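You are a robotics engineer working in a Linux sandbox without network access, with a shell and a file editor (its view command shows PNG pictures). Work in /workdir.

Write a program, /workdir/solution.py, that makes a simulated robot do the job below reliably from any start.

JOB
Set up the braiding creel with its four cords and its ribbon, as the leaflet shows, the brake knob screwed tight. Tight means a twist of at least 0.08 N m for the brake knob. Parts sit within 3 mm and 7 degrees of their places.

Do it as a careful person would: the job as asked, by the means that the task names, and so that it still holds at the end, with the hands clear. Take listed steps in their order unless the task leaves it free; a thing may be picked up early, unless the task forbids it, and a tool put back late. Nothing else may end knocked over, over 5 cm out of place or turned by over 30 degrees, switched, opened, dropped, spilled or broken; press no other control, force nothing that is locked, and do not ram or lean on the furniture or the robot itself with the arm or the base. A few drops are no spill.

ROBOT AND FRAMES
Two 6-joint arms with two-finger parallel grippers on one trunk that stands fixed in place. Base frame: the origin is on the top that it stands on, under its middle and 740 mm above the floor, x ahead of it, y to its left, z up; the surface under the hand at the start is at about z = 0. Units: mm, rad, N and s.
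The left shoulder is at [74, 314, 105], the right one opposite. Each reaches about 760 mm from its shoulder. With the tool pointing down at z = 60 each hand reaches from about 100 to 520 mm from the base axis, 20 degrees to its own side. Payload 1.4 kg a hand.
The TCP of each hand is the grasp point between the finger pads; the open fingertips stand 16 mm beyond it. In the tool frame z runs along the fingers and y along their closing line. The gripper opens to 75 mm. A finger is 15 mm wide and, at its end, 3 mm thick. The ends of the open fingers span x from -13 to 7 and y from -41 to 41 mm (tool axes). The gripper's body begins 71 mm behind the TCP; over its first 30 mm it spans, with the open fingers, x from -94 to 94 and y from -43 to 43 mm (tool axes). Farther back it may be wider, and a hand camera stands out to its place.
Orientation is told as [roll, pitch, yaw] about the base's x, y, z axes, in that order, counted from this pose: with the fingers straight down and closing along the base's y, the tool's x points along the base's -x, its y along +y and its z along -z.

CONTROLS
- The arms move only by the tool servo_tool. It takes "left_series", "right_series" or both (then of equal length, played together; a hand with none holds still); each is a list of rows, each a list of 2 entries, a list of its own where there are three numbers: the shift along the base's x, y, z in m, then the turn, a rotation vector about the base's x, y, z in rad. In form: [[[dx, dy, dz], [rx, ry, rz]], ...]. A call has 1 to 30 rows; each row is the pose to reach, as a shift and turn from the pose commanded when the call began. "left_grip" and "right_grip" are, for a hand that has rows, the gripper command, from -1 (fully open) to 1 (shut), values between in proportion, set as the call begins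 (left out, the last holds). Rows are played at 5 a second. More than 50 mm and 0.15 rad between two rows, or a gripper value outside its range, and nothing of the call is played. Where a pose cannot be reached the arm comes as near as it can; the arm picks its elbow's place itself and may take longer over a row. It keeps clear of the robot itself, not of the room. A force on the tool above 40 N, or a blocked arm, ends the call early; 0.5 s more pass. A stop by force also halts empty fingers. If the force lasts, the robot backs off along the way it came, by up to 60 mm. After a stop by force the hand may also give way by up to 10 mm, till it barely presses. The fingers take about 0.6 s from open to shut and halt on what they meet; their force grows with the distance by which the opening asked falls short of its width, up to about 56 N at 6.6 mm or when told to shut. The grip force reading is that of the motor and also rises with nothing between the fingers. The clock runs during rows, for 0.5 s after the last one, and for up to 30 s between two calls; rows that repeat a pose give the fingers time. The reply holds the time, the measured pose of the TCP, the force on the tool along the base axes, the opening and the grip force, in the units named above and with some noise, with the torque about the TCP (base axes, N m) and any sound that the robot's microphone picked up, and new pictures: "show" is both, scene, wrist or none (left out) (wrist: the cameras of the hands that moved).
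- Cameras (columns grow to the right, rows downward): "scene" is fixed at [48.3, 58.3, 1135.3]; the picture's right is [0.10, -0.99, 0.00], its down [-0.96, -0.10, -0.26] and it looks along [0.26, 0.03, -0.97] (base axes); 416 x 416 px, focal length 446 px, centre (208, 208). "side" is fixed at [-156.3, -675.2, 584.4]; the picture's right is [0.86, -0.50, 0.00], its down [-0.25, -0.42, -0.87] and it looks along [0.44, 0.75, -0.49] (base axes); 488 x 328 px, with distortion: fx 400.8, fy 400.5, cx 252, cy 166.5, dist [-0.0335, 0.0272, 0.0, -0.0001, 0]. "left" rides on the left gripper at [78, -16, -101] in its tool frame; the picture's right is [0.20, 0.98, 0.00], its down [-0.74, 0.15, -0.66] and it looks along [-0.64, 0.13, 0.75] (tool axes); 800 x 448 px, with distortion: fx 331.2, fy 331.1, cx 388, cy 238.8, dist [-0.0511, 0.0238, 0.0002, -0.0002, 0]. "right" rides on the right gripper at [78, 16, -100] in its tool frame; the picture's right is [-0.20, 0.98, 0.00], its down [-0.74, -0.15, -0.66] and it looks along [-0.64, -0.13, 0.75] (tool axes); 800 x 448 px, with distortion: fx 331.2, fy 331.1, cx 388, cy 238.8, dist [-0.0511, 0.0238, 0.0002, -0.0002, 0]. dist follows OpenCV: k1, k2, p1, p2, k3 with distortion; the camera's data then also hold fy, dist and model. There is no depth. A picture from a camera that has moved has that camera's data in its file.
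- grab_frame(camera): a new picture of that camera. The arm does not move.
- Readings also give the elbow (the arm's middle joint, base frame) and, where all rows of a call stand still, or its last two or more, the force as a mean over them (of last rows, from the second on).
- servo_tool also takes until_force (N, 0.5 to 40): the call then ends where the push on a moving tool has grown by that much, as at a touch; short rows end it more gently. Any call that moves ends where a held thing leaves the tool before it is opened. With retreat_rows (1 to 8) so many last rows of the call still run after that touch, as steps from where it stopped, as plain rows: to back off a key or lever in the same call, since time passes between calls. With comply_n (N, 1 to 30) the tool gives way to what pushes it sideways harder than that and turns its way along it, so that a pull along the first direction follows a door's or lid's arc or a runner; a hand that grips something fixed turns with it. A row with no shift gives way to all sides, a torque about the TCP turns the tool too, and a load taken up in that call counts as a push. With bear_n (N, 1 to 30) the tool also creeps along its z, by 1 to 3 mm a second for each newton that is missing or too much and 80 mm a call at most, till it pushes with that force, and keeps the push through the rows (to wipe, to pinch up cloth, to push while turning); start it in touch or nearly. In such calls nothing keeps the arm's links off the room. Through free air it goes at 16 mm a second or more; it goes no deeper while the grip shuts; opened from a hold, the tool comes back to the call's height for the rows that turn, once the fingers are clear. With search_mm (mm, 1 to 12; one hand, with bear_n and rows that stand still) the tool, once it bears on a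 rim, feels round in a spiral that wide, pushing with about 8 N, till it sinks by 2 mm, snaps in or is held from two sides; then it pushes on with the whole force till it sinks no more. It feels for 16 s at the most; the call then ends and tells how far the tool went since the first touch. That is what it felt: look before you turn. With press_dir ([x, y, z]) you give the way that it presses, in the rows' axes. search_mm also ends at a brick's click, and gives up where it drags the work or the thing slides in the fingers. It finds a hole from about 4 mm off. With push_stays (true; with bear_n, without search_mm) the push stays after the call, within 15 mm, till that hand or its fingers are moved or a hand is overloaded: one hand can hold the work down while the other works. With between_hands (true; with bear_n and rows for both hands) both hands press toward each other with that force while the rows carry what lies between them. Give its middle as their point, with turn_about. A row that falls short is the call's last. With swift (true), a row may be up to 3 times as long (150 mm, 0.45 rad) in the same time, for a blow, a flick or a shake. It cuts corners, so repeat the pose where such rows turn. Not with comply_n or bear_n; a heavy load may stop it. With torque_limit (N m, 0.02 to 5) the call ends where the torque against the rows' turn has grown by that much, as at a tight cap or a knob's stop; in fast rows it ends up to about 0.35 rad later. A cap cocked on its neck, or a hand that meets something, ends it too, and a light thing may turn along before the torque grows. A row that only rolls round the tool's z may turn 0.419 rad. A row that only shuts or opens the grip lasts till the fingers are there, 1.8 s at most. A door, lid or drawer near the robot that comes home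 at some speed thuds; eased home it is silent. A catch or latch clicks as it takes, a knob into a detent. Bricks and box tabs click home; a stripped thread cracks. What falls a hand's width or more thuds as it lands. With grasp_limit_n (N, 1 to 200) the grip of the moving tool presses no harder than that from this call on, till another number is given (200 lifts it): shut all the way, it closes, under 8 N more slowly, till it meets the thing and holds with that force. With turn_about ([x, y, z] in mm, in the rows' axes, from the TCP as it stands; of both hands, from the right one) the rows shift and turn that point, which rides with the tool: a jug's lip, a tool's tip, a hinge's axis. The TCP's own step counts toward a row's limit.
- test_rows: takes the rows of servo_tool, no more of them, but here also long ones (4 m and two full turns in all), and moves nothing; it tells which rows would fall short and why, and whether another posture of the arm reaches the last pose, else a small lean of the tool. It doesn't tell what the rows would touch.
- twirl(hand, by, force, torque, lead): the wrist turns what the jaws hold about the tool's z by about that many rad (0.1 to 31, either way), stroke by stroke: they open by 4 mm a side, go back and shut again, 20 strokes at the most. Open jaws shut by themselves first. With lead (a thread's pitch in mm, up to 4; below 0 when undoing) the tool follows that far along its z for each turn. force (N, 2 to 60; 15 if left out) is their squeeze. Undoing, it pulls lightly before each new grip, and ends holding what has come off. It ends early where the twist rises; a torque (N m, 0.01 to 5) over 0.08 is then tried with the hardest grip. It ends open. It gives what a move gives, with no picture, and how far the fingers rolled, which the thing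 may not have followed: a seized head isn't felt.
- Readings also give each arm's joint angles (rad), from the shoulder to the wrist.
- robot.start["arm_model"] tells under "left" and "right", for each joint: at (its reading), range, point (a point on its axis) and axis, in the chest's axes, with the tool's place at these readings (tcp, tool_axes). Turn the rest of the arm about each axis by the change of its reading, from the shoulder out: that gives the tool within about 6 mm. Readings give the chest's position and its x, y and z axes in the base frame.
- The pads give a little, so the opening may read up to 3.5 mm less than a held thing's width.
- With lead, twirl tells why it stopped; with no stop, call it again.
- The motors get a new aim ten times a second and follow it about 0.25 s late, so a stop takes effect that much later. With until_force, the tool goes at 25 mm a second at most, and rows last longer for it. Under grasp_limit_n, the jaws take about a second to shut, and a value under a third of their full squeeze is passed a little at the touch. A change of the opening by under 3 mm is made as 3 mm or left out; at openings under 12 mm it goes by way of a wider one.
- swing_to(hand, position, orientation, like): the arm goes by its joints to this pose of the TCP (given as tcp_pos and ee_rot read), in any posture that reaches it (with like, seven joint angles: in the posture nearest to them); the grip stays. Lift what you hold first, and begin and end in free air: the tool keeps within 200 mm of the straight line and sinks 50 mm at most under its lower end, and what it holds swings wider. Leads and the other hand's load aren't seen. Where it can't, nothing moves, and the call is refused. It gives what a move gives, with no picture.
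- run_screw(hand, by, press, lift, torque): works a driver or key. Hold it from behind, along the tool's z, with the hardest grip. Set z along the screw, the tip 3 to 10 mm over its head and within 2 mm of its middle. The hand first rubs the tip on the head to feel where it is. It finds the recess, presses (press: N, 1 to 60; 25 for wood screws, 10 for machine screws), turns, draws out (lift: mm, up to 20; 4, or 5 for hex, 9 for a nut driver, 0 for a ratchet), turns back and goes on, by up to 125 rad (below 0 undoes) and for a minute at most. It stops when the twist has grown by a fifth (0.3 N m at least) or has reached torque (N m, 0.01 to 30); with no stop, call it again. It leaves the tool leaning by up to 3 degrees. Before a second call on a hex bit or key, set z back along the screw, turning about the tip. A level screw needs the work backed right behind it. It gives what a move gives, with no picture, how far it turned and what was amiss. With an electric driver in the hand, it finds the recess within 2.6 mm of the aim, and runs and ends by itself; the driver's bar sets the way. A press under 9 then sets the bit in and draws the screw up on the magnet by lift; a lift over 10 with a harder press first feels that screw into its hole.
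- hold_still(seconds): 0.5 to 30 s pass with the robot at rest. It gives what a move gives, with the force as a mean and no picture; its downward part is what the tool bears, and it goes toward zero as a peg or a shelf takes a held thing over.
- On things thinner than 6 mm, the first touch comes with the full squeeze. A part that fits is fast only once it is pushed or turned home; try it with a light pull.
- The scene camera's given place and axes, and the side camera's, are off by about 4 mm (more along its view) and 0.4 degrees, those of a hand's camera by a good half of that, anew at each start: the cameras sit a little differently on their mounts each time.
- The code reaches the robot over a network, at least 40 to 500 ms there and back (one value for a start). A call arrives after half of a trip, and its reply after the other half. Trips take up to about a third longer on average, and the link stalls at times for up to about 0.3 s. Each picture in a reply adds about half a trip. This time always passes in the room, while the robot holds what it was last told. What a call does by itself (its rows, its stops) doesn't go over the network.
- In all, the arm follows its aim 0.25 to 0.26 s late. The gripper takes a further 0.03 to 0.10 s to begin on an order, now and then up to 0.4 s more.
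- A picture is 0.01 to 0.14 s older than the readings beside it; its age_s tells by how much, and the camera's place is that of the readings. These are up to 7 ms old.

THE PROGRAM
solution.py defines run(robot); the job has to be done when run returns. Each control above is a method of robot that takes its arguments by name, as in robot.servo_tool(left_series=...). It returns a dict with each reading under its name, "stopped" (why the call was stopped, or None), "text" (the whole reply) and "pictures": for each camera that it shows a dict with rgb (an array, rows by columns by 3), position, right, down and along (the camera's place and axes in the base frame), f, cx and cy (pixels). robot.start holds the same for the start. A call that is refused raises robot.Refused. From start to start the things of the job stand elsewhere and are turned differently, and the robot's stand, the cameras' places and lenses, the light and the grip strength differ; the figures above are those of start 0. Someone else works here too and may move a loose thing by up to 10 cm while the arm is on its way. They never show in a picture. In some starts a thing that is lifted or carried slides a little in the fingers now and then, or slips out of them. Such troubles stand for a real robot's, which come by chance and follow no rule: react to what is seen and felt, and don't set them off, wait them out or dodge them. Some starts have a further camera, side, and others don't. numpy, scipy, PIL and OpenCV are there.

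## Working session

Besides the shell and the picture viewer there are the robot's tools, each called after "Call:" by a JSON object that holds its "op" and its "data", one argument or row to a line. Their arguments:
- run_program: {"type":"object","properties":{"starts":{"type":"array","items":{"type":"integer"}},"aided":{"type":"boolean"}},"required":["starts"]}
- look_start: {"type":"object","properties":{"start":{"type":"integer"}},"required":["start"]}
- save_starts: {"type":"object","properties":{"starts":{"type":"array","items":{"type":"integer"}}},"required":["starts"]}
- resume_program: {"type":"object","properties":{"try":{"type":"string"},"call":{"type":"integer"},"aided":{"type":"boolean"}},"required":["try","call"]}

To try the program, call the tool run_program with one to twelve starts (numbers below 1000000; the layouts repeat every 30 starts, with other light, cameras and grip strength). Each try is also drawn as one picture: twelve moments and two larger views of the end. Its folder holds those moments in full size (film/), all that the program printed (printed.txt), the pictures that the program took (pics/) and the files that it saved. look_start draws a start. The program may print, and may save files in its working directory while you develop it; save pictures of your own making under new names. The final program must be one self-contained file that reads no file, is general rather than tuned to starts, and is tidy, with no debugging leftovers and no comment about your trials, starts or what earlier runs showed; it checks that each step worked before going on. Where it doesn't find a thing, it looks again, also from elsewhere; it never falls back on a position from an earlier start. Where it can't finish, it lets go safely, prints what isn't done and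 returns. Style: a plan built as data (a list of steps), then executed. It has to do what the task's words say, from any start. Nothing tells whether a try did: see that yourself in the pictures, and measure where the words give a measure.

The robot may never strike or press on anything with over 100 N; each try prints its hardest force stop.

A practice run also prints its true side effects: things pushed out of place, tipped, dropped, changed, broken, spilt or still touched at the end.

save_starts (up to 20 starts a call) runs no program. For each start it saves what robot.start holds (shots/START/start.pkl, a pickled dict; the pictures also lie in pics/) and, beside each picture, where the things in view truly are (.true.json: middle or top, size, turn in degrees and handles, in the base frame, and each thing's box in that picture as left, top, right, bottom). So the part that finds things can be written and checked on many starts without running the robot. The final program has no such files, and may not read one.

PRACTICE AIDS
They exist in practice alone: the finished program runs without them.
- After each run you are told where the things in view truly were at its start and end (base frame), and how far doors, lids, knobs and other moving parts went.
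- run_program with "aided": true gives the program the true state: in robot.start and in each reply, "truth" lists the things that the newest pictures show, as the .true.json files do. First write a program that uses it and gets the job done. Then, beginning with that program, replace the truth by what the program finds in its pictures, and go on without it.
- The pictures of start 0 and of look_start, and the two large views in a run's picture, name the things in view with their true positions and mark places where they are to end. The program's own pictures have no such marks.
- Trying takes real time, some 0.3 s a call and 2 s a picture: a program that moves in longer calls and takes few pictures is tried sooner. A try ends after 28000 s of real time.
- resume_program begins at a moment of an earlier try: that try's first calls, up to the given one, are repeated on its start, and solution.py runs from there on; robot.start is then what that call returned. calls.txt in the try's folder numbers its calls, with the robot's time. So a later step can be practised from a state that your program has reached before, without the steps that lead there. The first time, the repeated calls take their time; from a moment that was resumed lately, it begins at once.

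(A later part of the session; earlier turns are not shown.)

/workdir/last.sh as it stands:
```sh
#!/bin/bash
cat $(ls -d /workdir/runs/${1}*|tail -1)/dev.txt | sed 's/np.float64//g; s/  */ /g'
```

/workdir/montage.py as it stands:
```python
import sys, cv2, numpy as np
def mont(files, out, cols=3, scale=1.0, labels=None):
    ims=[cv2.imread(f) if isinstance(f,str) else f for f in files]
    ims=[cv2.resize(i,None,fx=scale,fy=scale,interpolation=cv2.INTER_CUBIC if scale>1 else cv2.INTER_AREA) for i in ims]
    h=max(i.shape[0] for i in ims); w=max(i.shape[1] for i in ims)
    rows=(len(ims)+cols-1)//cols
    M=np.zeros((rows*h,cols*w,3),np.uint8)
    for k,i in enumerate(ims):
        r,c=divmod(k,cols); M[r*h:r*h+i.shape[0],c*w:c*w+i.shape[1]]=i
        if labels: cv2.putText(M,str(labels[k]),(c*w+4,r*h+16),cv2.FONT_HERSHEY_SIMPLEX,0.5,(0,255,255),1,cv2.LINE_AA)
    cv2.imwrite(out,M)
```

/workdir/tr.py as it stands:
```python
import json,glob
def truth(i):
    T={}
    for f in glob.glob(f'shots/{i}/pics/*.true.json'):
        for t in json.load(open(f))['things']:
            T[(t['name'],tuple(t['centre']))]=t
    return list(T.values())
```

```bash
cd /workdir && cat src/d_view.py src/e_arm.py
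```

```text
# ---------------------------------------------------------------- pictures and edge fitting

def sample(image, uv):
    """Bilinear lookup of an array of pixel positions."""
    flat = np.asarray(uv, np.float32).reshape(-1, 2)
    padded = np.resize(flat, (len(flat) // 512 + 1, 512, 2))
    got = cv2.remap(image, padded, None, cv2.INTER_LINEAR, borderMode=cv2.BORDER_CONSTANT)
    return got.reshape(-1, *image.shape[2:])[:len(flat)].reshape(*uv.shape[:-1], *image.shape[2:])


class View:
    """A picture with its camera's pose T, and the hand that rides with that camera."""

    def __init__(self, picture):
        axes = np.array([picture["right"], picture["down"], picture["along"]]).T
        self.T = pose(picture["position"], Rotation.from_matrix(axes).as_matrix())
        self.focal = np.array([picture["f"], picture.get("fy", picture["f"])])
        self.centre = np.array([picture["cx"], picture["cy"]]) - 0.5
        self.dist = np.array(picture.get("dist", np.zeros(5)), float)
        self.size = np.array(picture["rgb"].shape[1::-1])
        self.riders = []
        self.rgb = rgb = cv2.GaussianBlur(picture["rgb"].astype(np.float32), (0, 0), 0.8)
        r, g, b = cv2.split(rgb)
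        light = cv2.GaussianBlur(rgb.max(axis=2), (0, 0), 4)[..., None] + 25
        self.slopes = self.slopes_of(cv2.merge([(r + g + b) / 3, r - b, g - (r + b) / 2])) / light
        self.blue = np.log((b + 15) / (r + 15))

    @staticmethod
    def slopes_of(image):
        return np.dstack([cv2.Sobel(image, -1, *d, scale=1 / 8) for d in ((1, 0), (0, 1))])

    @property
    def p(self):
        return self.T[:3, 3]

    def project(self, points):
        v = (points - self.p) @ self.T[:3, :3]
        xy = np.clip(v[..., :2] / np.maximum(v[..., 2:], 1), -3, 3)
        x, y = xy[..., :1], xy[..., 1:]
        k1, k2, p1, p2, k3 = self.dist
        r2 = x * x + y * y
        bent = xy * (1 + r2 * (k1 + r2 * (k2 + r2 * k3)) + 2 * p1 * y + 2 * p2 * x) + r2 * [p2, p1]
        return bent * self.focal + self.centre

    def rays(self, uv):
        """The directions of these pixels in the camera's frame."""
        xy = cv2.undistortPoints(((uv - self.centre) / self.focal)[:, None], np.eye(3), self.dist)[:, 0]
        return unit(np.c_[xy, np.ones(len(xy))])

    def inside(self, uv, border=3):
        return ((uv > border) & (uv < self.size - 1 - border)).all(axis=-1)

    def sees(self, points, others, own=None):
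        """Which points are in the picture and behind none of the bodies, nor behind the hand."""
        seen = self.inside(self.project(points))
        covers = [(b, -0.2 if b is own else b.shape.swell) for b in others]
        covers += [(Body(shape, self.T @ T), shape.swell) for shape, T in self.riders]
        for body, swell in covers:
            if seen.any():
                seen[seen] = ~body.hides(points[seen], self.p, swell)
        return seen

    def outline(self, body, others=(), pixels=4.0):
        """The body's visible edge points, their pixels and the edges' normals in the picture."""
        points, tangents = body.shape.edges(apply(inverse(body.T), self.p), pixels / self.focal[0])
        points, tangents = apply(body.T, points), tangents @ body.T[:3, :3].T
        seen = self.sees(points, [body] + [b for b in others if b is not body], body)
        points, uv = points[seen], self.project(points[seen])
        along = unit(self.project(points + 0.2 * tangents[seen]) - uv)
        return points, uv, along[:, ::-1] * [1, -1]

    def strength(self, uv, normals):
        """How strongly the colour changes across the normals rather than along the edges."""
        g = sample(self.slopes, uv)
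        nx, ny = normals[..., :1], normals[..., 1:]
        across = np.linalg.norm(g[..., :3] * nx + g[..., 3:] * ny, axis=-1)
        along = np.linalg.norm(g[..., :3] * ny - g[..., 3:] * nx, axis=-1)
        return np.maximum(across - 0.7 * along, 0)

    def crossings(self, uv, normals, span):
        """The edges met within span pixels along each normal: their offsets and weights."""
        steps = np.arange(-span, span + 0.1, 0.5)
        s = self.strength(uv[:, None] + steps[:, None] * normals[:, None], normals[:, None])
        left, mid, right = s[:, :-2], s[:, 1:-1], s[:, 2:]
        offsets = steps[1:-1] + 0.25 * (right - left) / np.maximum(2 * mid - left - right, 1e-6)
        weights = np.where((mid > left) & (mid >= right), mid ** 2 / (mid ** 2 + 0.03 ** 2), 0)
        weights *= np.sqrt(mid / (mid.max(axis=1, keepdims=True) + 1e-6))
        best = np.argsort(-weights, axis=1)[:, :5]
        return np.take_along_axis(offsets, best, 1), np.take_along_axis(weights, best, 1)

    def support(self, body, others=(), slack=1.5):
        """The share of the body's visible edges that the picture bears out, and their number."""
        _, uv, normals = self.outline(body, others)
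        if len(uv) == 0:
            return 0.0, 0
        offsets, weights = self.crossings(uv, normals, 3)
        return (weights * (np.abs(offsets) < slack)).max(axis=1).mean(), len(uv)


def firmness(mm, rad):
    """The information matrix of a pose that is known to these standard deviations."""
    return np.diag(1 / np.r_[np.broadcast_to(mm, 3), np.broadcast_to(rad, 3)] ** 2)


def fit(pairs, free, others=(), blurs=(6, 3, 1.5, 0.8), guesses=()):
    """Moves the free views and bodies until the edges of each (view, body) pair lie on the picture's.

    free maps each of them to the firmness of its present pose; guesses may pair some of them
    with another pose to search from. Returns their covariances.
    """
    slot = {m: slice(6 * i, 6 * i + 6) for i, m in enumerate(free)}
    start = {m: m.T for m in free}
    prior = np.zeros((6 * len(free),) * 2)
    for m in free:
        prior[slot[m], slot[m]] = free[m]
    for m, T in guesses:
        m.T = T
    normal = prior
    for blur in blurs:
        rows, offsets, weights = [], [], []
        for view, body in pairs:
            points, uv, normals = view.outline(body, others)
            if len(points) == 0:
                continue
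            pull = np.stack([((view.project(points + 0.1 * e) - uv) * normals).sum(axis=1) / 0.1
                             for e in (X, Y, Z)], axis=1)
            row = np.zeros((len(points), len(prior)))
            for m, sign in ((body, 1), (view, -1)):
                if m in free:
                    row[:, slot[m]] = sign * np.c_[pull, cross(points - m.p, pull)]
            found = view.crossings(uv, normals, np.ceil(2.5 * blur + 1))
            rows.append(row), offsets.append(found[0]), weights.append(found[1])
        if not rows:
            break
        rows, offsets, weights = np.vstack(rows), np.vstack(offsets), np.vstack(weights)
        moved = np.concatenate([gap(m.T, start[m]) for m in free])
        step = np.zeros(len(prior))
        for _ in range(8):
            like = weights * np.exp(-0.5 * ((offsets - (rows @ step)[:, None]) / blur) ** 2)
            like /= (like.sum(axis=1, keepdims=True) + 0.15) * (blur + 0.4) ** 2
            normal = prior + rows.T @ (rows * like.sum(axis=1)[:, None])
            step = np.linalg.solve(normal, rows.T @ (like * offsets).sum(axis=1) - prior @ moved)
        for m in free:
            m.T = nudged(m.T, step[slot[m]])
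    spread = np.linalg.inv(normal)
    return {m: spread[slot[m], slot[m]] for m in free}




def match_board(view, spread):
    """The camera pose, within that covariance of the view's, that best explains the board's blue."""
    eye, cell, origin = view.p, 4.0, (100, 165)
    face = np.zeros((300, 200), np.float32)

    def paint(xs, ys, heights, value):
        corners = np.array([(x, y, z) for x in xs for y in ys for z in heights], float)
        flat = eye[:2] + (corners - eye)[:, :2] * ((BOARD_TOP - eye[2]) / (corners[:, 2:] - eye[2]))
        cv2.fillConvexPoly(face, cv2.convexHull((flat / cell + origin).round().astype(np.int32)), value)

    paint(*BLUE, [BOARD_TOP], 1)
    paint(*PLATE, [BOARD_TOP, PLATE_TOP], 0)
    paint(*RACK, [BOARD_TOP, RACK_TOP], 0)
    step = view.size[0] // 80
    uv = np.mgrid[4:view.size[0] - 4:step, 4:view.size[1] - 4:step].reshape(2, -1).T.astype(float)
    rays = view.rays(uv)
    clear = view.sees(apply(view.T, 160 * rays), [])
    rays, blue = rays[clear].astype(np.float32), sample(cv2.blur(view.blue, (step, step)), uv[clear])
    blue = np.tanh((blue - np.mean(np.percentile(blue, (25, 93)))) / 0.2)
    root, rng = np.linalg.cholesky(spread), np.random.default_rng(0)
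    mean, scatter = np.zeros(6), 2 * np.eye(6)
    for blur in np.geomspace(8, 1.2, 18):
        pattern = cv2.GaussianBlur(face, (0, 0), blur) - cv2.GaussianBlur(face, (0, 0), 8 + 2 * blur)
        draws = rng.multivariate_normal(mean, scatter, 200)
        cameras = np.array([nudged(view.T, root @ d) for d in draws], np.float32)
        ways, eyes = rays @ cameras[:, :3, :3].transpose(0, 2, 1), cameras[:, None, :3, 3]
        hits = eyes[..., :2] + ways[..., :2] * (BOARD_TOP - eyes[..., 2:]) / np.minimum(ways[..., 2:], -1e-3)
        expected = sample(pattern, hits / cell + origin)
        scores = (expected * blue).sum(axis=1) / (np.linalg.norm(expected, axis=1) + 1)
        best = draws[np.argsort(0.002 * scores.max() * (draws ** 2).sum(axis=1) - scores)[:25]]
        scatter = 0.3 * scatter + 0.7 * (best - mean).T @ (best - mean) / len(best)
        mean = best.mean(axis=0)
    return nudged(view.T, root @ mean)


# ---------------------------------------------------------------- arms

JOINTS = [0, 1, 3, 4, 5, 6]     # the six of the seven listed joints that move
OFFSET, FLEX, PLAY, STAND, TIP, STRAY = (slice(i, i + 6) for i in range(0, 36, 6))
STRAY_SIZE = np.repeat([0.7, 0.002], 3)


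def shifted(lever):
    """Maps a twist about one point to the same twist about a point that far from it."""
    M = np.eye(6)
    M[:3, 3:] = cross(np.eye(3), lever).T
    return M


class Linkage:
    """An arm's geometry, with a Kalman filter over the ways in which its readings are off."""

    def __init__(self, start, side, stand):
        """stand is the pose of the robot's base frame."""
        model, chest = start["arm_model"][side], stand @ pose(start["chest position"])
        self.zero, self.range = np.array(model["at"])[JOINTS], np.array(model["range"])[JOINTS]
        self.axes = unit(np.array(model["axis"])[JOINTS]) @ chest[:3, :3].T
        self.pivots = apply(chest, model["point"])[JOINTS]
        self.flange = chest @ pose(model["tcp"], Rotation.from_matrix(np.transpose(model["tool_axes"])).as_matrix())
        self.stand = stand
        self.screws = np.zeros((6, 4, 4))
        self.screws[:, :3, :3] = cross(np.eye(3), self.axes[:, None])
        self.screws[:, :3, 3] = cross(self.pivots, self.axes)
        self.errors = np.zeros(36)
        self.spread = np.diag(np.r_[[0.045] * 6, [0.015] * 6, [0.002] * 6, 8, 8, 2, 0.004, 0.004, 0.01,
                                    [2] * 3, [0.005] * 3, STRAY_SIZE] ** 2)

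    def chain(self, q):
        """The nominal tool pose at these joint angles, its Jacobian and the joints' places."""
        a = (q - self.zero)[:, None, None]
        frames = np.array(list(accumulate(
            np.eye(4) + np.sin(a) * self.screws + (1 - np.cos(a)) * self.screws @ self.screws, np.matmul)))
        T = frames[-1] @ self.flange
        axes = (frames[:, :3, :3] @ self.axes[..., None])[..., 0]
        pivots = (frames[:, :3, :3] @ self.pivots[..., None])[..., 0] + frames[:, :3, 3]
        return T, np.hstack([cross(axes, T[:3, 3] - pivots), axes]).T, pivots

    def angles(self, T, q):
        """The joint angles near q for a nominal tool pose, or None."""
        scale = np.repeat([1, 200], 3)
        for _ in range(25):
            now, jacobian, _ = self.chain(q)
            miss, jacobian = gap(T, now) * scale, jacobian * scale[:, None]
            if np.abs(miss).max() < 0.01:
                return q
            step = np.linalg.solve(jacobian.T @ jacobian + 4 * np.eye(6), jacobian.T @ miss)
            q = q + step * min(1, 0.5 / np.abs(step).max())
        return None

    def heading(self, p):
        """The direction from the shoulder to a point."""
        return np.arctan2(p[1] - self.pivots[0, 1], p[0] - self.pivots[0, 0])

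    def levers(self, q):
        return -self.chain(q)[1][2] / 300

    def bias(self, q, lean):
        """How far the links lie from the motors' readings, having last moved the way of lean."""
        return self.errors[OFFSET] + self.errors[FLEX] * self.levers(q) + self.errors[PLAY] * lean

    def ends(self):
        return (nudged(np.eye(4), self.errors[part]) for part in (STAND, TIP))

    def tool_at(self, q):
        """The true tool pose at these true joint angles."""
        stand, tip = self.ends()
        return nudged(stand @ self.chain(q)[0] @ tip, self.errors[STRAY])

    def solve(self, T, q=None, margin=0.04):
        """The true joint angles for a true tool pose, or None where it is out of reach."""
        stand, tip = self.ends()
        if q is None:
            swing = self.heading(T[:3, 3]) - self.heading(self.pivots[3])
            roll = (np.arctan2(-T[0, 1], T[1, 1]) - self.heading(T[:3, 3]) + np.pi) % (2 * np.pi) - np.pi
            q = np.array([self.zero[0] + swing * self.axes[0, 2], 0.4, 1.3, 1.1, np.pi / 2, roll])
        q = self.angles(inverse(stand) @ nudged(T, -self.errors[STRAY]) @ inverse(tip), q)
        return q if q is not None and self.leeway(q) > margin else None

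    def leeway(self, q):
        """How far the nearest joint is from its limit."""
        read = q - self.bias(q, 0)
        return min((read - self.range[:, 0]).min(), (self.range[:, 1] - read).min())

    def sensitivity(self, q, lean, point):
        """How the errors shift and turn a point that rides with the tool."""
        T, jacobian, _ = self.chain(q)
        return shifted(point - T[:3, 3]) @ np.hstack([
            jacobian, jacobian * self.levers(q), jacobian * lean, shifted(T[:3, 3]),
            np.kron(np.eye(2), T[:3, :3]), np.eye(6)])

    def travelled(self, distance):
        """The error that the model leaves unexplained changes along the way."""
        keep = np.ones(36)
        keep[STRAY] = np.exp(-distance / 150)
        self.errors *= keep
        self.spread *= np.outer(keep, keep)
        self.spread[STRAY, STRAY] += np.diag((1 - keep[STRAY] ** 2) * STRAY_SIZE ** 2)

    def learn(self, H, expected, twist, left):
        """Takes in that a pose of covariance expected was found off by twist, with covariance left."""
        gain = self.spread @ H.T @ np.linalg.inv(expected)
        self.errors += gain @ twist
        self.spread -= gain @ (expected - left) @ gain.T


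class Arm(Linkage):
    """Moves an arm along true joint angles, leading each joint by what its friction holds back."""

    def __init__(self, robot, side, stand):
        super().__init__(robot.start, side, stand)
        self.robot, self.side = robot, side
        self.lean = np.zeros(6)
        self.lags = np.array([[-5, -17, -18, -13, -11, -11], [5, 14, 12, 13, 11, 11]]) / 1000
        self.held, self.grasp = None, np.eye(4)
        self.take(robot.start)
        self.aim = self.read
        self.mount = self.find_mount(View(robot.start["pictures"][side]))

    def find_mount(self, view):
        """The camera's pose on the hand, from where the fingers show in its picture."""
        view.T, fingers = MOUNTS[self.side], Body(finger_edges(self.width), np.eye(4))
        fit([(view, fingers)], {view: firmness(2.5, 0.004)}, blurs=(8, 5, 3, 2, 1))
        return view.T

    def take(self, reply):
        self.reply, self.width = reply, reply[self.side + "_width"]
        R = Rotation.from_euler("xyz", reply[self.side + "_ee_rot"]).as_matrix() @ TOOL_DOWN
        rough = np.array(reply[self.side + "_joint angles"])[JOINTS]
        self.read = self.angles(self.stand @ pose(reply[self.side + "_tcp_pos"], R), rough)
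        return reply

    @property
    def q(self):
        return self.read + self.bias(self.read + self.bias(self.read, self.lean), self.lean)

    @property
    def tool(self):
        return self.tool_at(self.q)

    def told(self, aim):
        """The tool pose that the robot is told for these aims of its motors."""
        return inverse(self.stand) @ self.chain(aim)[0]

    def settle_aim(self):
        """Tells the robot its present pose outright, since rows count from what it was last told."""
        self.aim = self.read + self.lags.mean(axis=0)
        T = self.told(self.aim)
        rpy = Rotation.from_matrix(T[:3, :3] @ TOOL_DOWN).as_euler("xyz")
        self.take(self.robot.swing_to(hand=self.side, position=T[:3, 3].tolist(), orientation=rpy.tolist(),
                                      like=list(self.reply[self.side + "_joint angles"])))

    def send(self, aims, width=None, **options):
        """Plays the motors' aims as rows."""
        steps = [self.aim]
        for aim in aims:
            size = np.linalg.norm(gap(self.told(aim), self.told(steps[-1])).reshape(2, 3), axis=1)
            steps += list(np.linspace(steps[-1], aim, int(max(size / (45, 0.13))) + 2)[1:])
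        poses = [self.told(aim) for aim in steps]
        if width is not None:
            options[self.side + "_grip"] = 1 - width / 37.5
        for first in range(0, len(poses) - 1, 30):
            twists = [gap(T, poses[first]) for T in poses[first + 1:first + 31]]
            options[self.side + "_series"] = [[(t[:3] / 1000).tolist(), t[3:].tolist()] for t in twists]
            if self.take(self.robot.servo_tool(**options))["stopped"]:
                self.aim = self.read
                raise Trouble(f"the {self.side} arm was stopped: {self.reply['stopped']}")
        self.aim = steps[-1]

    def follow(self, path, free=True, **options):
        """Goes through these joint angles; in free air it also learns the joints' lag."""
        before, aims = self.tool, []
        last, push, run = self.q, np.zeros(6), np.zeros(6)
        for q in path:
            step = np.where(np.abs(q - last) > 0.001, q - last, 0)
            run = np.where(run * step < 0, 0, run) + step
            push, last = np.sign(run), last + step
            self.lean = np.where(push, push, self.lean)
            load = np.ones(6)
            load[1] = abs(self.levers(q)[1])
            lag = load * (self.lags[0] + (push + 1) / 2 * (self.lags[1] - self.lags[0]))
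            aims.append(q - self.bias(q, self.lean) + lag)
        self.send(aims + aims[-1:], **options)
        for j in np.flatnonzero(free * np.abs(run) > 0.015):
            lag = self.lags[int(push[j] > 0)]
            lag[j] += 0.15 * np.clip((self.aim[j] - self.read[j]) / load[j] - lag[j], -0.01, 0.01)
        self.travelled(stride(self.tool, before))

    def line(self, goal, step, q=None):
        """Joint angles along a straight way of the tool to the goal, or None."""
        q = self.q if q is None else q
        start, path = self.tool_at(q), []
        for share in np.linspace(0, 1, int(stride(goal, start) / step) + 2)[1:]:
            q = self.solve(nudged(start, share * gap(goal, start)), q, margin=0.02)
            if q is None:
                return None
            path.append(q)
        return path

    def go(self, goal, step=30, **options):
        path = self.line(goal, step)
        if path is None:
            raise Trouble(f"the {self.side} arm cannot reach there")
        self.follow(path, **options)

    def grip(self, width, **options):
        """Opens or shuts the fingers, the arm at rest."""
        self.send([self.aim] * 5, width=width, **options)

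    def picture(self):
        """A new view of the hand's camera, posed as the filter expects it."""
        self.send([self.aim], show="wrist")
        view = View(self.reply["pictures"][self.side])
        view.T = self.tool @ self.mount
        view.riders = [(hand_shape(round(self.width)), inverse(self.mount))]
        return view
```

```bash
cd /workdir && cat src/f_bench.py src/g_plan.py src/h_work.py
```

```text
# ---------------------------------------------------------------- what is where

class Bench:
    """The fixtures and the parts as last seen."""

    def __init__(self):
        self.fixtures, self.leaflet, self.parts = fixtures(), leaflet_room(), []

    @property
    def bodies(self):
        return self.fixtures + self.parts

    def find_stand(self, picture):
        """The pose of the robot's base frame, from a fixed camera's picture of the board."""
        view = View(picture)
        given = view.T
        view.T = pose((-350, -100, 0)) @ given
        T = match_board(view, np.linalg.inv(firmness((70, 70, 1), (0.001, 0.001, 0.1)))) @ inverse(given)
        stand = pose(T[:3, 3] * (1, 1, 0), turn(turn_of(T[:3, :3]) * Z))
        view.T = stand @ given
        fit([(view, b) for b in self.fixtures], {view: firmness((6, 6, 5), 0.007)}, self.fixtures, (4, 3, 2, 1, 0.7))
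        return stand, view

    def look(self, arm):
        """Takes a picture with the hand's camera and learns from it where the hand truly is."""
        view = arm.picture()
        if arm.held:
            arm.held.T = arm.tool @ arm.grasp
        start, H = view.T, arm.sensitivity(arm.q, arm.lean, view.p)
        expected = H @ arm.spread @ H.T + np.linalg.inv(firmness(0.25, 0.0008))
        doubt = view.focal[0] * np.sqrt(np.diag(expected) @ np.repeat([200.0 ** -2, 1], 3) / 3)
        guesses = [(view, match_board(view, expected))] if doubt > 8 else []
        blurs = np.geomspace(np.clip(1.5 * doubt, 2, 5), 0.7, 5)
        left = fit([(view, b) for b in self.fixtures], {view: np.linalg.inv(expected)}, self.bodies, blurs, guesses)
        view.dbg = (doubt, gap(view.T, start), [view.support(b, self.bodies) for b in self.fixtures])
        arm.learn(H, expected, gap(view.T, start), left[view])
        if arm.held:
            arm.held.T = view.T @ inverse(arm.mount) @ arm.grasp
        return view

    def locate(self, part, views, firm, blurs=(6, 4, 2.5, 1.5, 1, 0.7)):
        fit([(view, part) for view in views], {part: firm}, self.bodies, blurs)
        return views[-1].support(part, self.bodies)

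    def room(self, points, but=None):
        """How far the points are from what is fast and from what could be knocked over."""
        fast = self.fixtures + [p for p in self.parts if p.seat and p is not but]
        loose = [p for p in self.parts if not p.seat and p is not but]
        return (min(clearance(points, fast), points[:, 2].min()),
                min(clearance(points, loose), clearance(points, [self.leaflet]) + 10))


# ---------------------------------------------------------------- choosing grasps and ways

HOVER = 35.0        # the hand looks at a part from this far above its grasp
TILTS = np.radians([0, 8, 16, 24, 32, 42, 52, 60, 70, 90])


@dataclass
class Carry:
    """One arm takes a part and sets it at a pose; grasp is the part's pose in the tool frame."""
    arm: Arm
    grasp: np.ndarray
    source: np.ndarray
    goal: np.ndarray
    cost: float


def opening(kind):
    return min(kind.width + 16, 75)


def grasp_of(waist, tilt):
    """The pose of a part that is pinched at that height, the fingers leaning by tilt from its axis."""
    return pose(PINCH) @ inverse(pose(waist * Z, leaning(0, tilt)))


def spins(kind, T):
    """The poses that look the same as T; in the first the part's y lies level."""
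    if kind is COMB:
        return [T, T @ pose(R=turn(np.pi * Z))]
    level = np.arctan2(T[2, 1], T[2, 0]) if T[2, 2] < 0.999 else 0
    return [T @ pose(R=turn((level + a) * Z)) for a in np.radians(np.arange(0, 360, 15))]


def way_up(tool):
    """The direction nearest to up in which the open fingers pass a part between them."""
    return unit(Z - tool[2, 1] * tool[:3, 1])


def awkwardness(bench, arm, part, tool, rise):
    """What speaks against this tool pose, reached from rise above it: infinite where it can't be."""
    above = pose(rise * way_up(tool)) @ tool
    if tool[2, 2] > -0.4 or (q := arm.solve(tool)) is None or (top := arm.solve(above, q)) is None:
        return np.inf
    points = apply(tool, hand_points(opening(part.kind)))
    fast, loose = bench.room(np.vstack([points + h * way_up(tool) for h in (0, 0.4 * rise, rise)]), part)
    if fast < 0.5 or loose < 2.5:
        return np.inf
    short = np.maximum([(5 - fast) / 4, (14 - loose) / 4, (0.2 - min(arm.leeway(q), arm.leeway(top))) / 0.1], 0)
    return short @ short + 0.2 * q[5] ** 2 + (q[4] - np.pi / 2) ** 2


def best_spin(bench, arm, part, T, grasp, rise):
    """The least awkward of the poses that look the same as T, and its cost."""
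    heading, best = arm.heading(T[:3, 3]), (np.inf, None)

    def roll(spun):
        closing = spun[:3, :3] @ grasp[1, :3]
        return np.arccos(np.clip(closing[:2] @ (-np.sin(heading), np.cos(heading)), -1, 1))

    for spun in sorted(spins(part.kind, T), key=roll):
        if roll(spun) > 2.3 or 0.2 * roll(spun) ** 2 > best[0]:
            break
        cost = awkwardness(bench, arm, part, spun @ inverse(grasp), rise)
        if cost < best[0]:
            best = cost, spun
    return best


def drawn_back(bench, part, T, grasp):
    """The grasp with the fingers drawn back until their tips clear what the part lies on."""
    tips = hand_points(opening(part.kind))[:12]
    for back in np.arange(0, 4.6, 0.5):
        drawn = pose(back * Z) @ grasp
        lowest = max(spins(part.kind, T), key=lambda spun: -(spun @ inverse(drawn))[2, 2])
        if bench.room(apply(lowest @ inverse(drawn), tips), part)[0] > 1.7:
            break
    return drawn


def plan_carry(bench, arms, part, source, goal, rise, limit=np.inf):
    """The best way to take the part from source to goal in one grasp, or None."""
    best = None
    for tilt, waist, sign, arm in product(TILTS, part.kind.waists, (1, -1), arms):
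        cost = 2 * tilt ** 2 + 0.5 * (sign < 0) + 0.5 * part.kind.waists.index(waist)
        if cost >= limit or (sign < 0 and tilt == 0):
            continue
        grasp = drawn_back(bench, part, source, grasp_of(waist, sign * tilt))
        taking, start = best_spin(bench, arm, part, source, grasp, HOVER)
        if cost + taking < limit:
            setting, end = best_spin(bench, arm, part, goal, grasp, rise)
            if cost + taking + setting < limit:
                limit = cost + taking + setting
                best = Carry(arm, grasp, start, end, limit)
    return best


def plan_way(bench, arm, goal, width):
    """Joint angles from here to the goal's, the shoulder lifting the hand as far as need be."""
    points = hand_points(width)
    if arm.held:
        points = np.vstack([points, apply(arm.grasp, arm.held.shape.creases[::6, :3])])

    def room(q):
        fast, loose = bench.room(apply(arm.tool_at(q), points), arm.held)
        return min(fast + 4, loose)

    ends, best = [arm.q, goal], (-np.inf, None)
    spare = [min(room(q), 22) for q in ends]
    lowest = min(arm.tool_at(q)[2, 3] for q in ends)
    for height in lowest + np.arange(0, 200, 25):
        tops = [q - np.eye(6)[1] * max(height - arm.tool_at(q)[2, 3], 0) / abs(300 * arm.levers(q)[1]) for q in ends]
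        path, least = [], np.inf
        for a, b, need in ((ends[0], tops[0], spare[0] - 1), (*tops, 20), (tops[1], goal, spare[1] - 1)):
            count = int(np.ceil(max(stride(arm.tool_at(a), arm.tool_at(b)) / 25, np.abs(a - b).max() / 0.1)))
            leg = list(np.linspace(a, b, count + 1)[1:])
            least = min([least] + [room(q) - need for q in leg])
            path += leg
        if least >= 0:
            return path
        best = max(best, (least, path), key=lambda option: option[0])
    if best[0] < -12:
        raise Trouble(f"the {arm.side} arm has no clear way")
    return best[1]


# ---------------------------------------------------------------- handling parts

SQUEEZE = 28        # N


@dataclass(eq=False)
class Seat:
    """Where a part belongs; entry is the height at which its foot first meets the mating piece."""
    kind: Kind
    at: tuple
    entry: float
    home: float

    @property
    def T(self):
        return pose((*self.at, self.home))

    @property
    def rise(self):
        return self.entry - self.home + 14


class Worker:
    def __init__(self, robot):
        self.bench = Bench()
        stand, self.overview = self.bench.find_stand(robot.start["pictures"]["scene"])
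        self.left, self.right = self.arms = [Arm(robot, side, stand) for side in ("left", "right")]

    def travel(self, arm, T, width=None):
        goal = arm.solve(T, margin=0.02)
        if goal is None:
            raise Trouble(f"the {arm.side} arm cannot reach there")
        arm.follow(plan_way(self.bench, arm, goal, round(max(width or 0, arm.width))), width=width)

    def viewpoint(self, arm, heading, reach, height, tilt):
        """A tool pose given from the shoulder, heading outward from the middle."""
        heading *= 1 if arm is self.left else -1
        return pose((*arm.pivots[0, :2], height) + turn(heading * Z) @ X * reach, leaning(heading, tilt))

    def wake(self, arm):
        arm.follow([arm.q - 0.15 * np.eye(6)[1]], free=False)
        arm.settle_aim()

    def park(self, arm):
        T = self.viewpoint(arm, 0.6, 190, 210, 0.3)
        if stride(arm.tool, T) > 30:
            self.travel(arm, T)

    def close_in(self, arm, goal, tolerance, tries=3):
        """Corrects the tool's place until it is that near to the goal, sideways."""
        for _ in range(tries):
            miss = gap(arm.tool, goal)
            if np.linalg.norm(miss[:3] * (1, 1, 0.6)) < tolerance:
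                break
            arm.go(goal)

    def take(self, part, carry):
        arm, bench = carry.arm, self.bench
        part.T = carry.source
        firm = firmness((5, 5, 0.2), (0.002, 0.002, 0.05))

        def grasping(height=0.0):
            tool = part.T @ inverse(carry.grasp)
            return pose(height * way_up(tool)) @ tool

        self.travel(arm, grasping(HOVER), opening(part.kind))
        bench.locate(part, [bench.look(arm)], firm)
        self.close_in(arm, grasping(HOVER), 3)
        arm.go(grasping(3), step=8)
        bench.locate(part, [bench.look(arm)], firm, (3, 2, 1, 0.7))
        arm.go(grasping())
        self.close_in(arm, grasping(), 1.2)
        arm.grip(0, grasp_limit_n=SQUEEZE)
        view = bench.look(arm)
        bench.locate(part, [view], firm, (4, 2.5, 1.5, 1, 0.7))
        arm.held, arm.grasp = part, arm.mount @ inverse(view.T) @ part.T
        arm.go(pose(20 * way_up(arm.tool)) @ arm.tool, step=8, free=False)

    def holding(self, arm, T, height=0.0):
        """The tool pose that holds the part that far above T."""
        return raised(T, height) @ inverse(arm.grasp)

    def let_go(self, arm, rise=HOVER):
        part = arm.held
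        part.T = arm.tool @ arm.grasp
        arm.grip(opening(part.kind))
        arm.held = None
        arm.go(pose(rise * way_up(arm.tool)) @ arm.tool, step=8, free=False)
        self.bench.locate(part, [self.bench.look(arm)], firmness((3, 3, 1), (0.01, 0.01, 0.05)))

    def set_down(self, arm, T):
        self.travel(arm, self.holding(arm, T, 20))
        self.bench.look(arm)
        arm.go(self.holding(arm, T, -1.5), step=4, free=False)
        self.let_go(arm)

    def foot(self, arm):
        return (arm.tool @ arm.grasp)[2, 3]

    def line_up(self, arm, T, seat):
        entry = seat.entry - seat.home
        self.travel(arm, self.holding(arm, T, entry + 14))
        self.bench.look(arm)
        arm.go(self.holding(arm, T, entry + 8), step=4)
        arm.go(self.holding(arm, T, entry + 3), step=3)
        self.bench.look(arm)
        self.close_in(arm, self.holding(arm, T, entry + 3), 0.8)

    def insert(self, arm, T, seat):
        for _ in range(3):
            self.line_up(arm, T, seat)
            arm.go(self.holding(arm, T, seat.entry - seat.home - 8), step=3, free=False)
            if self.foot(arm) < seat.entry - 4.5:
                break
        else:
            raise Trouble("does not go in")
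        arm.go(self.holding(arm, T, -1.5), step=4, free=False)
        arm.held.seat = seat
        self.let_go(arm)
```

```bash
cd /workdir; cat replay.py dev.py; ./last.sh | tail -80
```

```text
import glob,pickle,cv2,numpy as np,os,sys
from montage import mont
class Refused(Exception): pass
class End(BaseException): pass
def rundir(run): return sorted(glob.glob(f'/workdir/runs/{run}*'))[-1]
class Replay:
    Refused=Refused
    def __init__(s,run,stop=None):
        s.dir=rundir(run); s.L=pickle.load(open(s.dir+'/log.pkl','rb')); s.i=0; s.stop=stop; s.files={}
        for cam in ('left','right','scene','side'):
            F=sorted(glob.glob(f'{s.dir}/pics/*_{cam}.png'),key=lambda f:int(os.path.basename(f).split('_')[0]))
            I=[i for i,l in enumerate(s.L) if isinstance(l[2],dict) and cam in l[2].get('pictures',{})]
            if len(F)!=len(I): print('pictures',cam,len(F),len(I))
            s.files.update({(i,cam):f for i,f in zip(I,F)})
        s.start=s.get(0)
    def get(s,i):
        r=s.L[i][2]
        if isinstance(r,str): raise Refused(r)
        r=dict(r); r['pictures']={k:{**p,'rgb':cv2.imread(s.files[i,k])[...,::-1].copy()} for k,p in r.get('pictures',{}).items()}
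        return r
    def __getattr__(s,name):
        def call(**kw):
            s.i+=1
            if s.i>=len(s.L) or (s.stop and s.i>s.stop): raise End()
            if s.L[s.i][0]!=name or s.L[s.i][1].get('show')!=kw.get('show'): print('DIVERGED at',s.i,s.L[s.i][0],name); raise End()
            return s.get(s.i)
        return call
def load(files):
    G={'OFFLINE':1}
    for f in files: exec(compile(open(f).read(),f,'exec'),G)
    return G
def play(G,run,stop=None):
    R=G['_R']=Replay(run,stop)
    try: G['run'](R)
    except End: pass
    return R
def draw(view,bodies,others=(),k=1,box=None,gamma=.7,label=None):
    im=np.clip(getattr(view,'raw',view.rgb),0,255); im=(255*(im/255)**gamma).astype(np.uint8)[...,::-1]
    x0,y0,x1,y1=[int(v) for v in box] if box is not None else (0,0,*view.size)
    x0=max(x0,0);y0=max(y0,0)
    im=cv2.resize(np.ascontiguousarray(im[y0:y1,x0:x1]),None,fx=k,fy=k,interpolation=cv2.INTER_CUBIC)
    for i,b in enumerate(bodies):
        _,uv,_=view.outline(b,others)
        for u in (uv-[x0,y0]+.5)*k-.5: cv2.circle(im,tuple((u*16).round().astype(int)),12 if k>1.5 else 6,[(0,255,0),(255,0,255),(0,255,255),(255,255,0)][i%4],-1,cv2.LINE_AA,4)
    if label is not None: cv2.putText(im,str(label),(4,16),0,.5,(0,255,255),1,cv2.LINE_AA)
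    return im
def keepraw(G):
    V=G['View']; i0=V.__init__
    def init(s,p): i0(s,p); s.raw=p['rgb']; s.n=G['_R'].i if '_R' in G else 0
    V.__init__=init
import glob,pickle,json,os
for _f in sorted(glob.glob('/workdir/src/*.py')): exec(compile(open(_f).read(),_f,'exec'))
np.set_printoptions(precision=3,suppress=True,linewidth=170)
from montage import mont
from xlib import rot_of,Kin,J
from tr import truth
def loadlog(run): return pickle.load(open(f'/workdir/runs/{run}/log.pkl','rb'))
def draw(view,bodies,others=(),k=1,box=None,rgb=None,gamma=1.0):
    im=np.clip(view.rgb if rgb is None else rgb,0,255); im=(255*(im/255)**gamma).astype(np.uint8)[...,::-1]
    x0,y0,x1,y1=[int(v) for v in box] if box is not None else (0,0,*view.size)
    x0=max(x0,0);y0=max(y0,0)
    im=cv2.resize(np.ascontiguousarray(im[y0:y1,x0:x1]),None,fx=k,fy=k,interpolation=cv2.INTER_CUBIC)
    for i,b in enumerate(bodies):
        _,uv,_=view.outline(b,others)
        for u in (uv-[x0,y0]+.5)*k-.5: cv2.circle(im,tuple((u*16).round().astype(int)),12 if k>1.5 else 6,[(0,255,0),(255,0,255),(0,255,255),(255,255,0)][i%4],-1,cv2.LINE_AA,4)
    return im
 look l #4 d30.4 [ -2.7 1.4 -2.5 58.9 18.5 -22.1] 0.93/110 0.96/111 0.78/292 
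 look l #6 d5.4 [ 0.6 2.8 0.2 14. -1.6 -1.9] 0.92/136 0.94/28 0.76/334 
 look r #11 d30.6 [ -13.3 7.2 0.8 35.7 -113.9 -29.2] 0.95/107 0.97/2 0.78/92 
 look r #13 d6.3 [-7.8 11.2 -9. -4. -3.6 -2.7] 0.94/164 0.93/33 0.84/283 
===== brake knob r t16 r-4/-4 c0.6
 look r #16 d6.5 [-2.2 -8.9 -3. 1.8 -3.1 -1. ] 0.96/160 
 locate brake knob 0.77/84 [ 0.1 -2.1 -0.2 -0.2 0.3 -0. ] [ 136.1 -351.1 9.3] err [ 0.1 -2.1 -0.2] tilt 0 yaw 92.0 z [9.0, 30.0]
 #17 miss [ 3.7 0.5 -1.4 1.1 -2.2 3.4] F [-1.6, -0.5, -0.4] M [0.0, -0.02, 0.02] w 48.0 0.1 
 #18 miss [ 0.9 -1. -2.4 1. -2. -3.7] F [-0.4, -0.5, -1.3] M [0.04, 0.0, 0.05] w 48.0 0.2 
 #19 miss [-3. -0.6 5.3 3. -2.6 0.8] F [0.3, 0.1, 0.3] M [-0.02, 0.06, -0.03] w 48.0 0.0 
 look r #20 d3.2 [-0.4 -0.2 0.3 -3.8 1.2 -0.3] 0.96/140 
 locate brake knob 0.77/94 [-0.1 0.2 -0.2 -0.1 1. -0.2] [ 136. -350.9 9.2] err [ 0. -1.9 -0.3] tilt 0 yaw 92.0 z [9.0, 30.0]
 #21 miss [-0.5 -0.7 0.8 -0.6 1.6 -1.4] F [-3.1, -1.0, 0.2] M [0.03, 0.01, 0.02] w 48.0 0.1 
 #22 grip F [-3.5, -1.0, 0.7] M [-0.04, -0.01, 0.01] w 31.2 27.2 
 look r #23 d2.7 [ 0.5 0.4 0.9 0.3 -1.9 -0.1] 0.97/143 
 locate brake knob 0.61/56 [ 0.7 -0.2 -0.2 -0.2 1.3 -0.2] [ 136.7 -351.1 8.9] err [ 0.8 -2.1 -0.6] tilt 0 yaw 92.0 z [9.0, 30.0]
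 #24 miss [-1.8 -1. -8.1 -2.8 16.2 -0.8] F [-1.9, -1.0, -1.7] M [0.01, -0.01, 0.04] w 31.2 27.5 [ 134.4 -352.2 20.7]
 look r #26 d3.1 [-3.5 -0.4 0.9 -4.8 -2.6 8. ] 0.94/58 0.90/33 0.89/262 held 0.90/61 [ -8.5 -148.2 24.4]err [-1.4 -1.1 1.9] tilt 1 yaw 120.0 z [22.0, 44.0]
 #27 miss [-2.5 -0.3 2.9 -3.3 11.2 0.6] F [-0.4, 0.5, 7.7] M [0.04, -0.11, 0.0] w 31.2 26.8 [ -2.7 -150.3 10.4]
 #28 grip F [-0.4, -0.1, 0.4] M [0.0, -0.01, -0.05] w 48.0 0.1 [ 0.7 -150.2 9. ]
 #29 miss [ 0.1 -0.2 -4.5 -4.2 7.5 -1.2] F [-0.1, 0.6, -0.8] M [0.02, -0.02, -0.03] w 48.0 0.1 
 look r #30 d2.2 [-0.4 0.3 0.3 -1.6 -2.4 2.5] 0.95/63 0.89/31 0.85/311 
 locate brake knob 0.90/87 [ 0.2 0.3 0.4 4.1 -2.1 -1. ] [ -2.5 -150. 10.8] err [-1.4 -0. 1.3] tilt 0 yaw 120.0 z [9.0, 30.0]
===== brake disc r t0 r3/41 c1.4
 look r #32 d3.2 [-2.1 1.1 -1.1 -0.7 4.6 -4.2] 0.95/97 
 locate brake disc 0.82/113 [-7.2 0.6 -0.2 -0.2 -0.1 -0. ] [ -54.2 -475.4 9.3] err [-7.2 0.6 -0.2] tilt 0 yaw -96.0 z [9.0, 20.0]
 #33 miss [ 1.5 -0.4 1.2 0.9 -5.7 -4.4] F [-0.3, 0.1, 0.0] M [-0.01, 0.0, -0.05] w 54.0 0.1 
 look r #34 d2.5 [-0.7 -0.6 0.2 -0.3 -6.5 -3.6] 0.96/97 
 locate brake disc 0.71/133 [ 1.2 0.1 -0.4 0.1 0.7 -0.3] [ -53. -475.3 8.9] err [-6. 0.7 -0.6] tilt 0 yaw -96.0 z [9.0, 20.0]
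 #35 miss [ 1.6 -0.6 1. -1.2 -7.2 -1.9] F [-1.4, -1.5, -0.8] M [-0.01, -0.02, 0.0] w 54.0 0.0 
 #36 miss [-0.2 0.2 -0.4 3.7 3.4 -1.9] F [-0.5, -0.3, 0.7] M [0.03, -0.01, -0.04] w 54.0 0.0 
 #37 grip F [0.0, -1.8, 2.9] M [0.04, -0.1, -0.02] w 37.0 27.3 
 look r #38 d2.4 [-0.1 0.1 -0.3 -0.4 -1.8 -1.5] 0.98/79 
 locate brake disc 0.85/65 [-0.8 0.6 -0.2 0.2 1.3 -0.2] [ -53.9 -474.7 8.7] err [-6.9 0.3 -0.8] tilt 0 yaw -96.0 z [9.0, 20.0]
 #39 miss [ 0.6 -0.3 -2.9 0.7 7. -1.6] F [1.7, -0.5, -1.3] M [-0.01, -0.04, -0.02] w 37.0 26.8 [ -53.4 -475. 25.8]
 look r #41 d2.7 [ 2.3 -4. 1.7 10. -4.8 9.8] 0.95/53 0.79/300 held 0.67/88 [ -68.5 -169.3 32.7]err [-0.6 -1.4 1.2] tilt 1 yaw -89.0 z [31.0, 43.0]
 #42 miss [-0.2 0.6 3. 5.3 -0.3 8.6] F [0.6, -0.3, 4.5] M [0.04, -0.09, 0.0] w 37.0 26.8 [ -70.2 -169.3 10.5]
 #43 grip F [0.8, -0.3, 4.2] M [-0.13, 0.03, 0.04] w 54.0 0.0 [ -69.9 -168.7 9.8]
 #44 miss [-0.3 -0.9 -3.2 -3.5 7.8 -0.3] F [0.1, 0.4, -0.7] M [0.01, -0.02, 0.05] w 54.0 0.1 
 look r #45 d1.4 [ 1. -0.9 -0.3 -5.4 -0. -0.2] 0.94/64 0.78/275 
 locate brake disc 0.95/115 [ 1.6 -2.2 -1.5 -1. -4.5 -0.5] [ -68.6 -171.6 9. ] err [ 0.4 -1.6 -0.5] tilt 0 yaw -90.0 z [9.0, 20.0]
===== ribbon bobbin r t16 r-7/-5 c1.2
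 look r #47 d2.0 [ 2.3 1.4 0.2 1.8 -4. -1.4] 0.95/112 0.91/33 
 locate ribbon bobbin 0.93/247 [-0.8 0.9 0.3 0.3 -0.4 -0.1] [ -13.8 -396.1 9.3] err [-0.8 0.9 0.3] tilt 0 yaw 136.0 z [9.0, 27.0]
 #48 miss [ 3.8 -0.4 -0.4 -1.1 -5.2 -3.3] F [1.8, 0.3, -0.3] M [0.0, 0.01, -0.04] w 72.0 0.1 
 #49 miss [ 1.7 -0.3 -1.1 -0.9 1.6 -2.8] F [2.0, -0.5, 0.2] M [-0.03, -0.03, -0.02] w 72.0 0.1 
 #50 miss [ 0.1 -1. 1.1 -1.1 1. -0.8] F [0.1, -0.4, 0.5] M [0.01, 0.0, -0.02] w 72.0 0.1 
 look r #51 d1.5 [ 0.1 -0.1 -0.1 2. -1.5 -1.9] 0.95/102 0.88/23 
 locate ribbon bobbin 0.77/288 [ 0.1 0.1 0.1 1.3 -0.9 0.5] [ -13.7 -396.1 9.4] err [-0.7 0.9 0.4] tilt 0 yaw 136.0 z [9.0, 27.0]
 #52 miss [ 0.7 -0.3 0.5 0.1 4.3 -1.2] F [0.0, -0.9, 0.8] M [-0.02, 0.02, -0.04] w 72.0 0.0 
 #53 grip F [0.2, -1.0, 3.7] M [0.03, 0.01, -0.02] w 54.6 27.8 
 look r #54 d1.3 [ 0.2 -0.2 0.1 -1.5 0.1 -0.2] 0.93/114 0.88/22 
 locate ribbon bobbin 0.75/229 [ 0.6 -0.8 -0.2 0.5 -0.8 -0.3] [ -13.1 -396.9 9.2] err [-0.1 1.1 0.2] tilt 0 yaw 137.0 z [9.0, 27.0]
 #55 miss [ 0.2 -0.5 -2.2 -1.6 0.1 -2.3] F [-0.5, -0.9, -1.7] M [0.0, -0.04, -0.01] w 54.6 27.1 [ -12.9 -397.3 27. ]
 look r #57 d2.0 [ 0.1 -2.3 -1.1 1.8 1.9 0.9] 0.98/125 0.79/106 held 0.67/229 [-130.4 -132.7 28.4]err [0.6 1.3 0.4] tilt 1 yaw 180.0 z [28.0, 47.0]
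 #58 miss [ 0.8 0.4 2.1 -1.6 -0.6 2.9] F [-0.5, -0.6, 3.3] M [0.08, 0.05, 0.04] w 54.6 26.8 [-129.2 -129.7 9.6]
 #59 grip F [0.8, 0.3, 0.3] M [-0.01, 0.03, 0.04] w 71.6 0.0 [-128.6 -128.9 8.8]
 #60 miss [ 1.1 0.3 -1.4 -0.4 4.2 1. ] F [0.6, -1.3, -0.6] M [0.03, -0.04, 0.0] w 71.6 0.1 
 look r #61 d1.4 [ 0.3 0. -0.3 -2. 4.7 -1. ] 0.95/85 0.84/188 
 locate ribbon bobbin 0.93/250 [-0.7 -1.8 -0.2 4.5 5. -0.3] [-129.8 -131.5 9.4] err [0.2 0.5 0.4] tilt 0 yaw 180.0 z [9.0, 27.0]
===== ribbon bobbin l t16 r10/6 c0.7
Traceback (most recent call last):
 File "solution.py", line 1134, in run
 try: (globals().get('main') or _run)(px)
 ~~~~~~~~~~~~~~~~~~~~~~~~~~~~~~~^^^^
 File "solution.py", line 1099, in main
 c=carry(w,get(s.kind),s.T,s.rise); w.insert(c.arm,c.goal,s)
 File "solution.py", line 1091, in carry
 if a is not c.arm: w.park(a)
 ~~~~~~^^^
 File "solution.py", line 970, in park
 self.travel(arm, T)
 ~~~~~~~~~~~^^^^^^^^
 File "solution.py", line 955, in travel
 raise Trouble(f"the {arm.side} arm cannot reach there")
<run_path>.Trouble: the right arm cannot reach there

cpu 6 s, 61 calls
```

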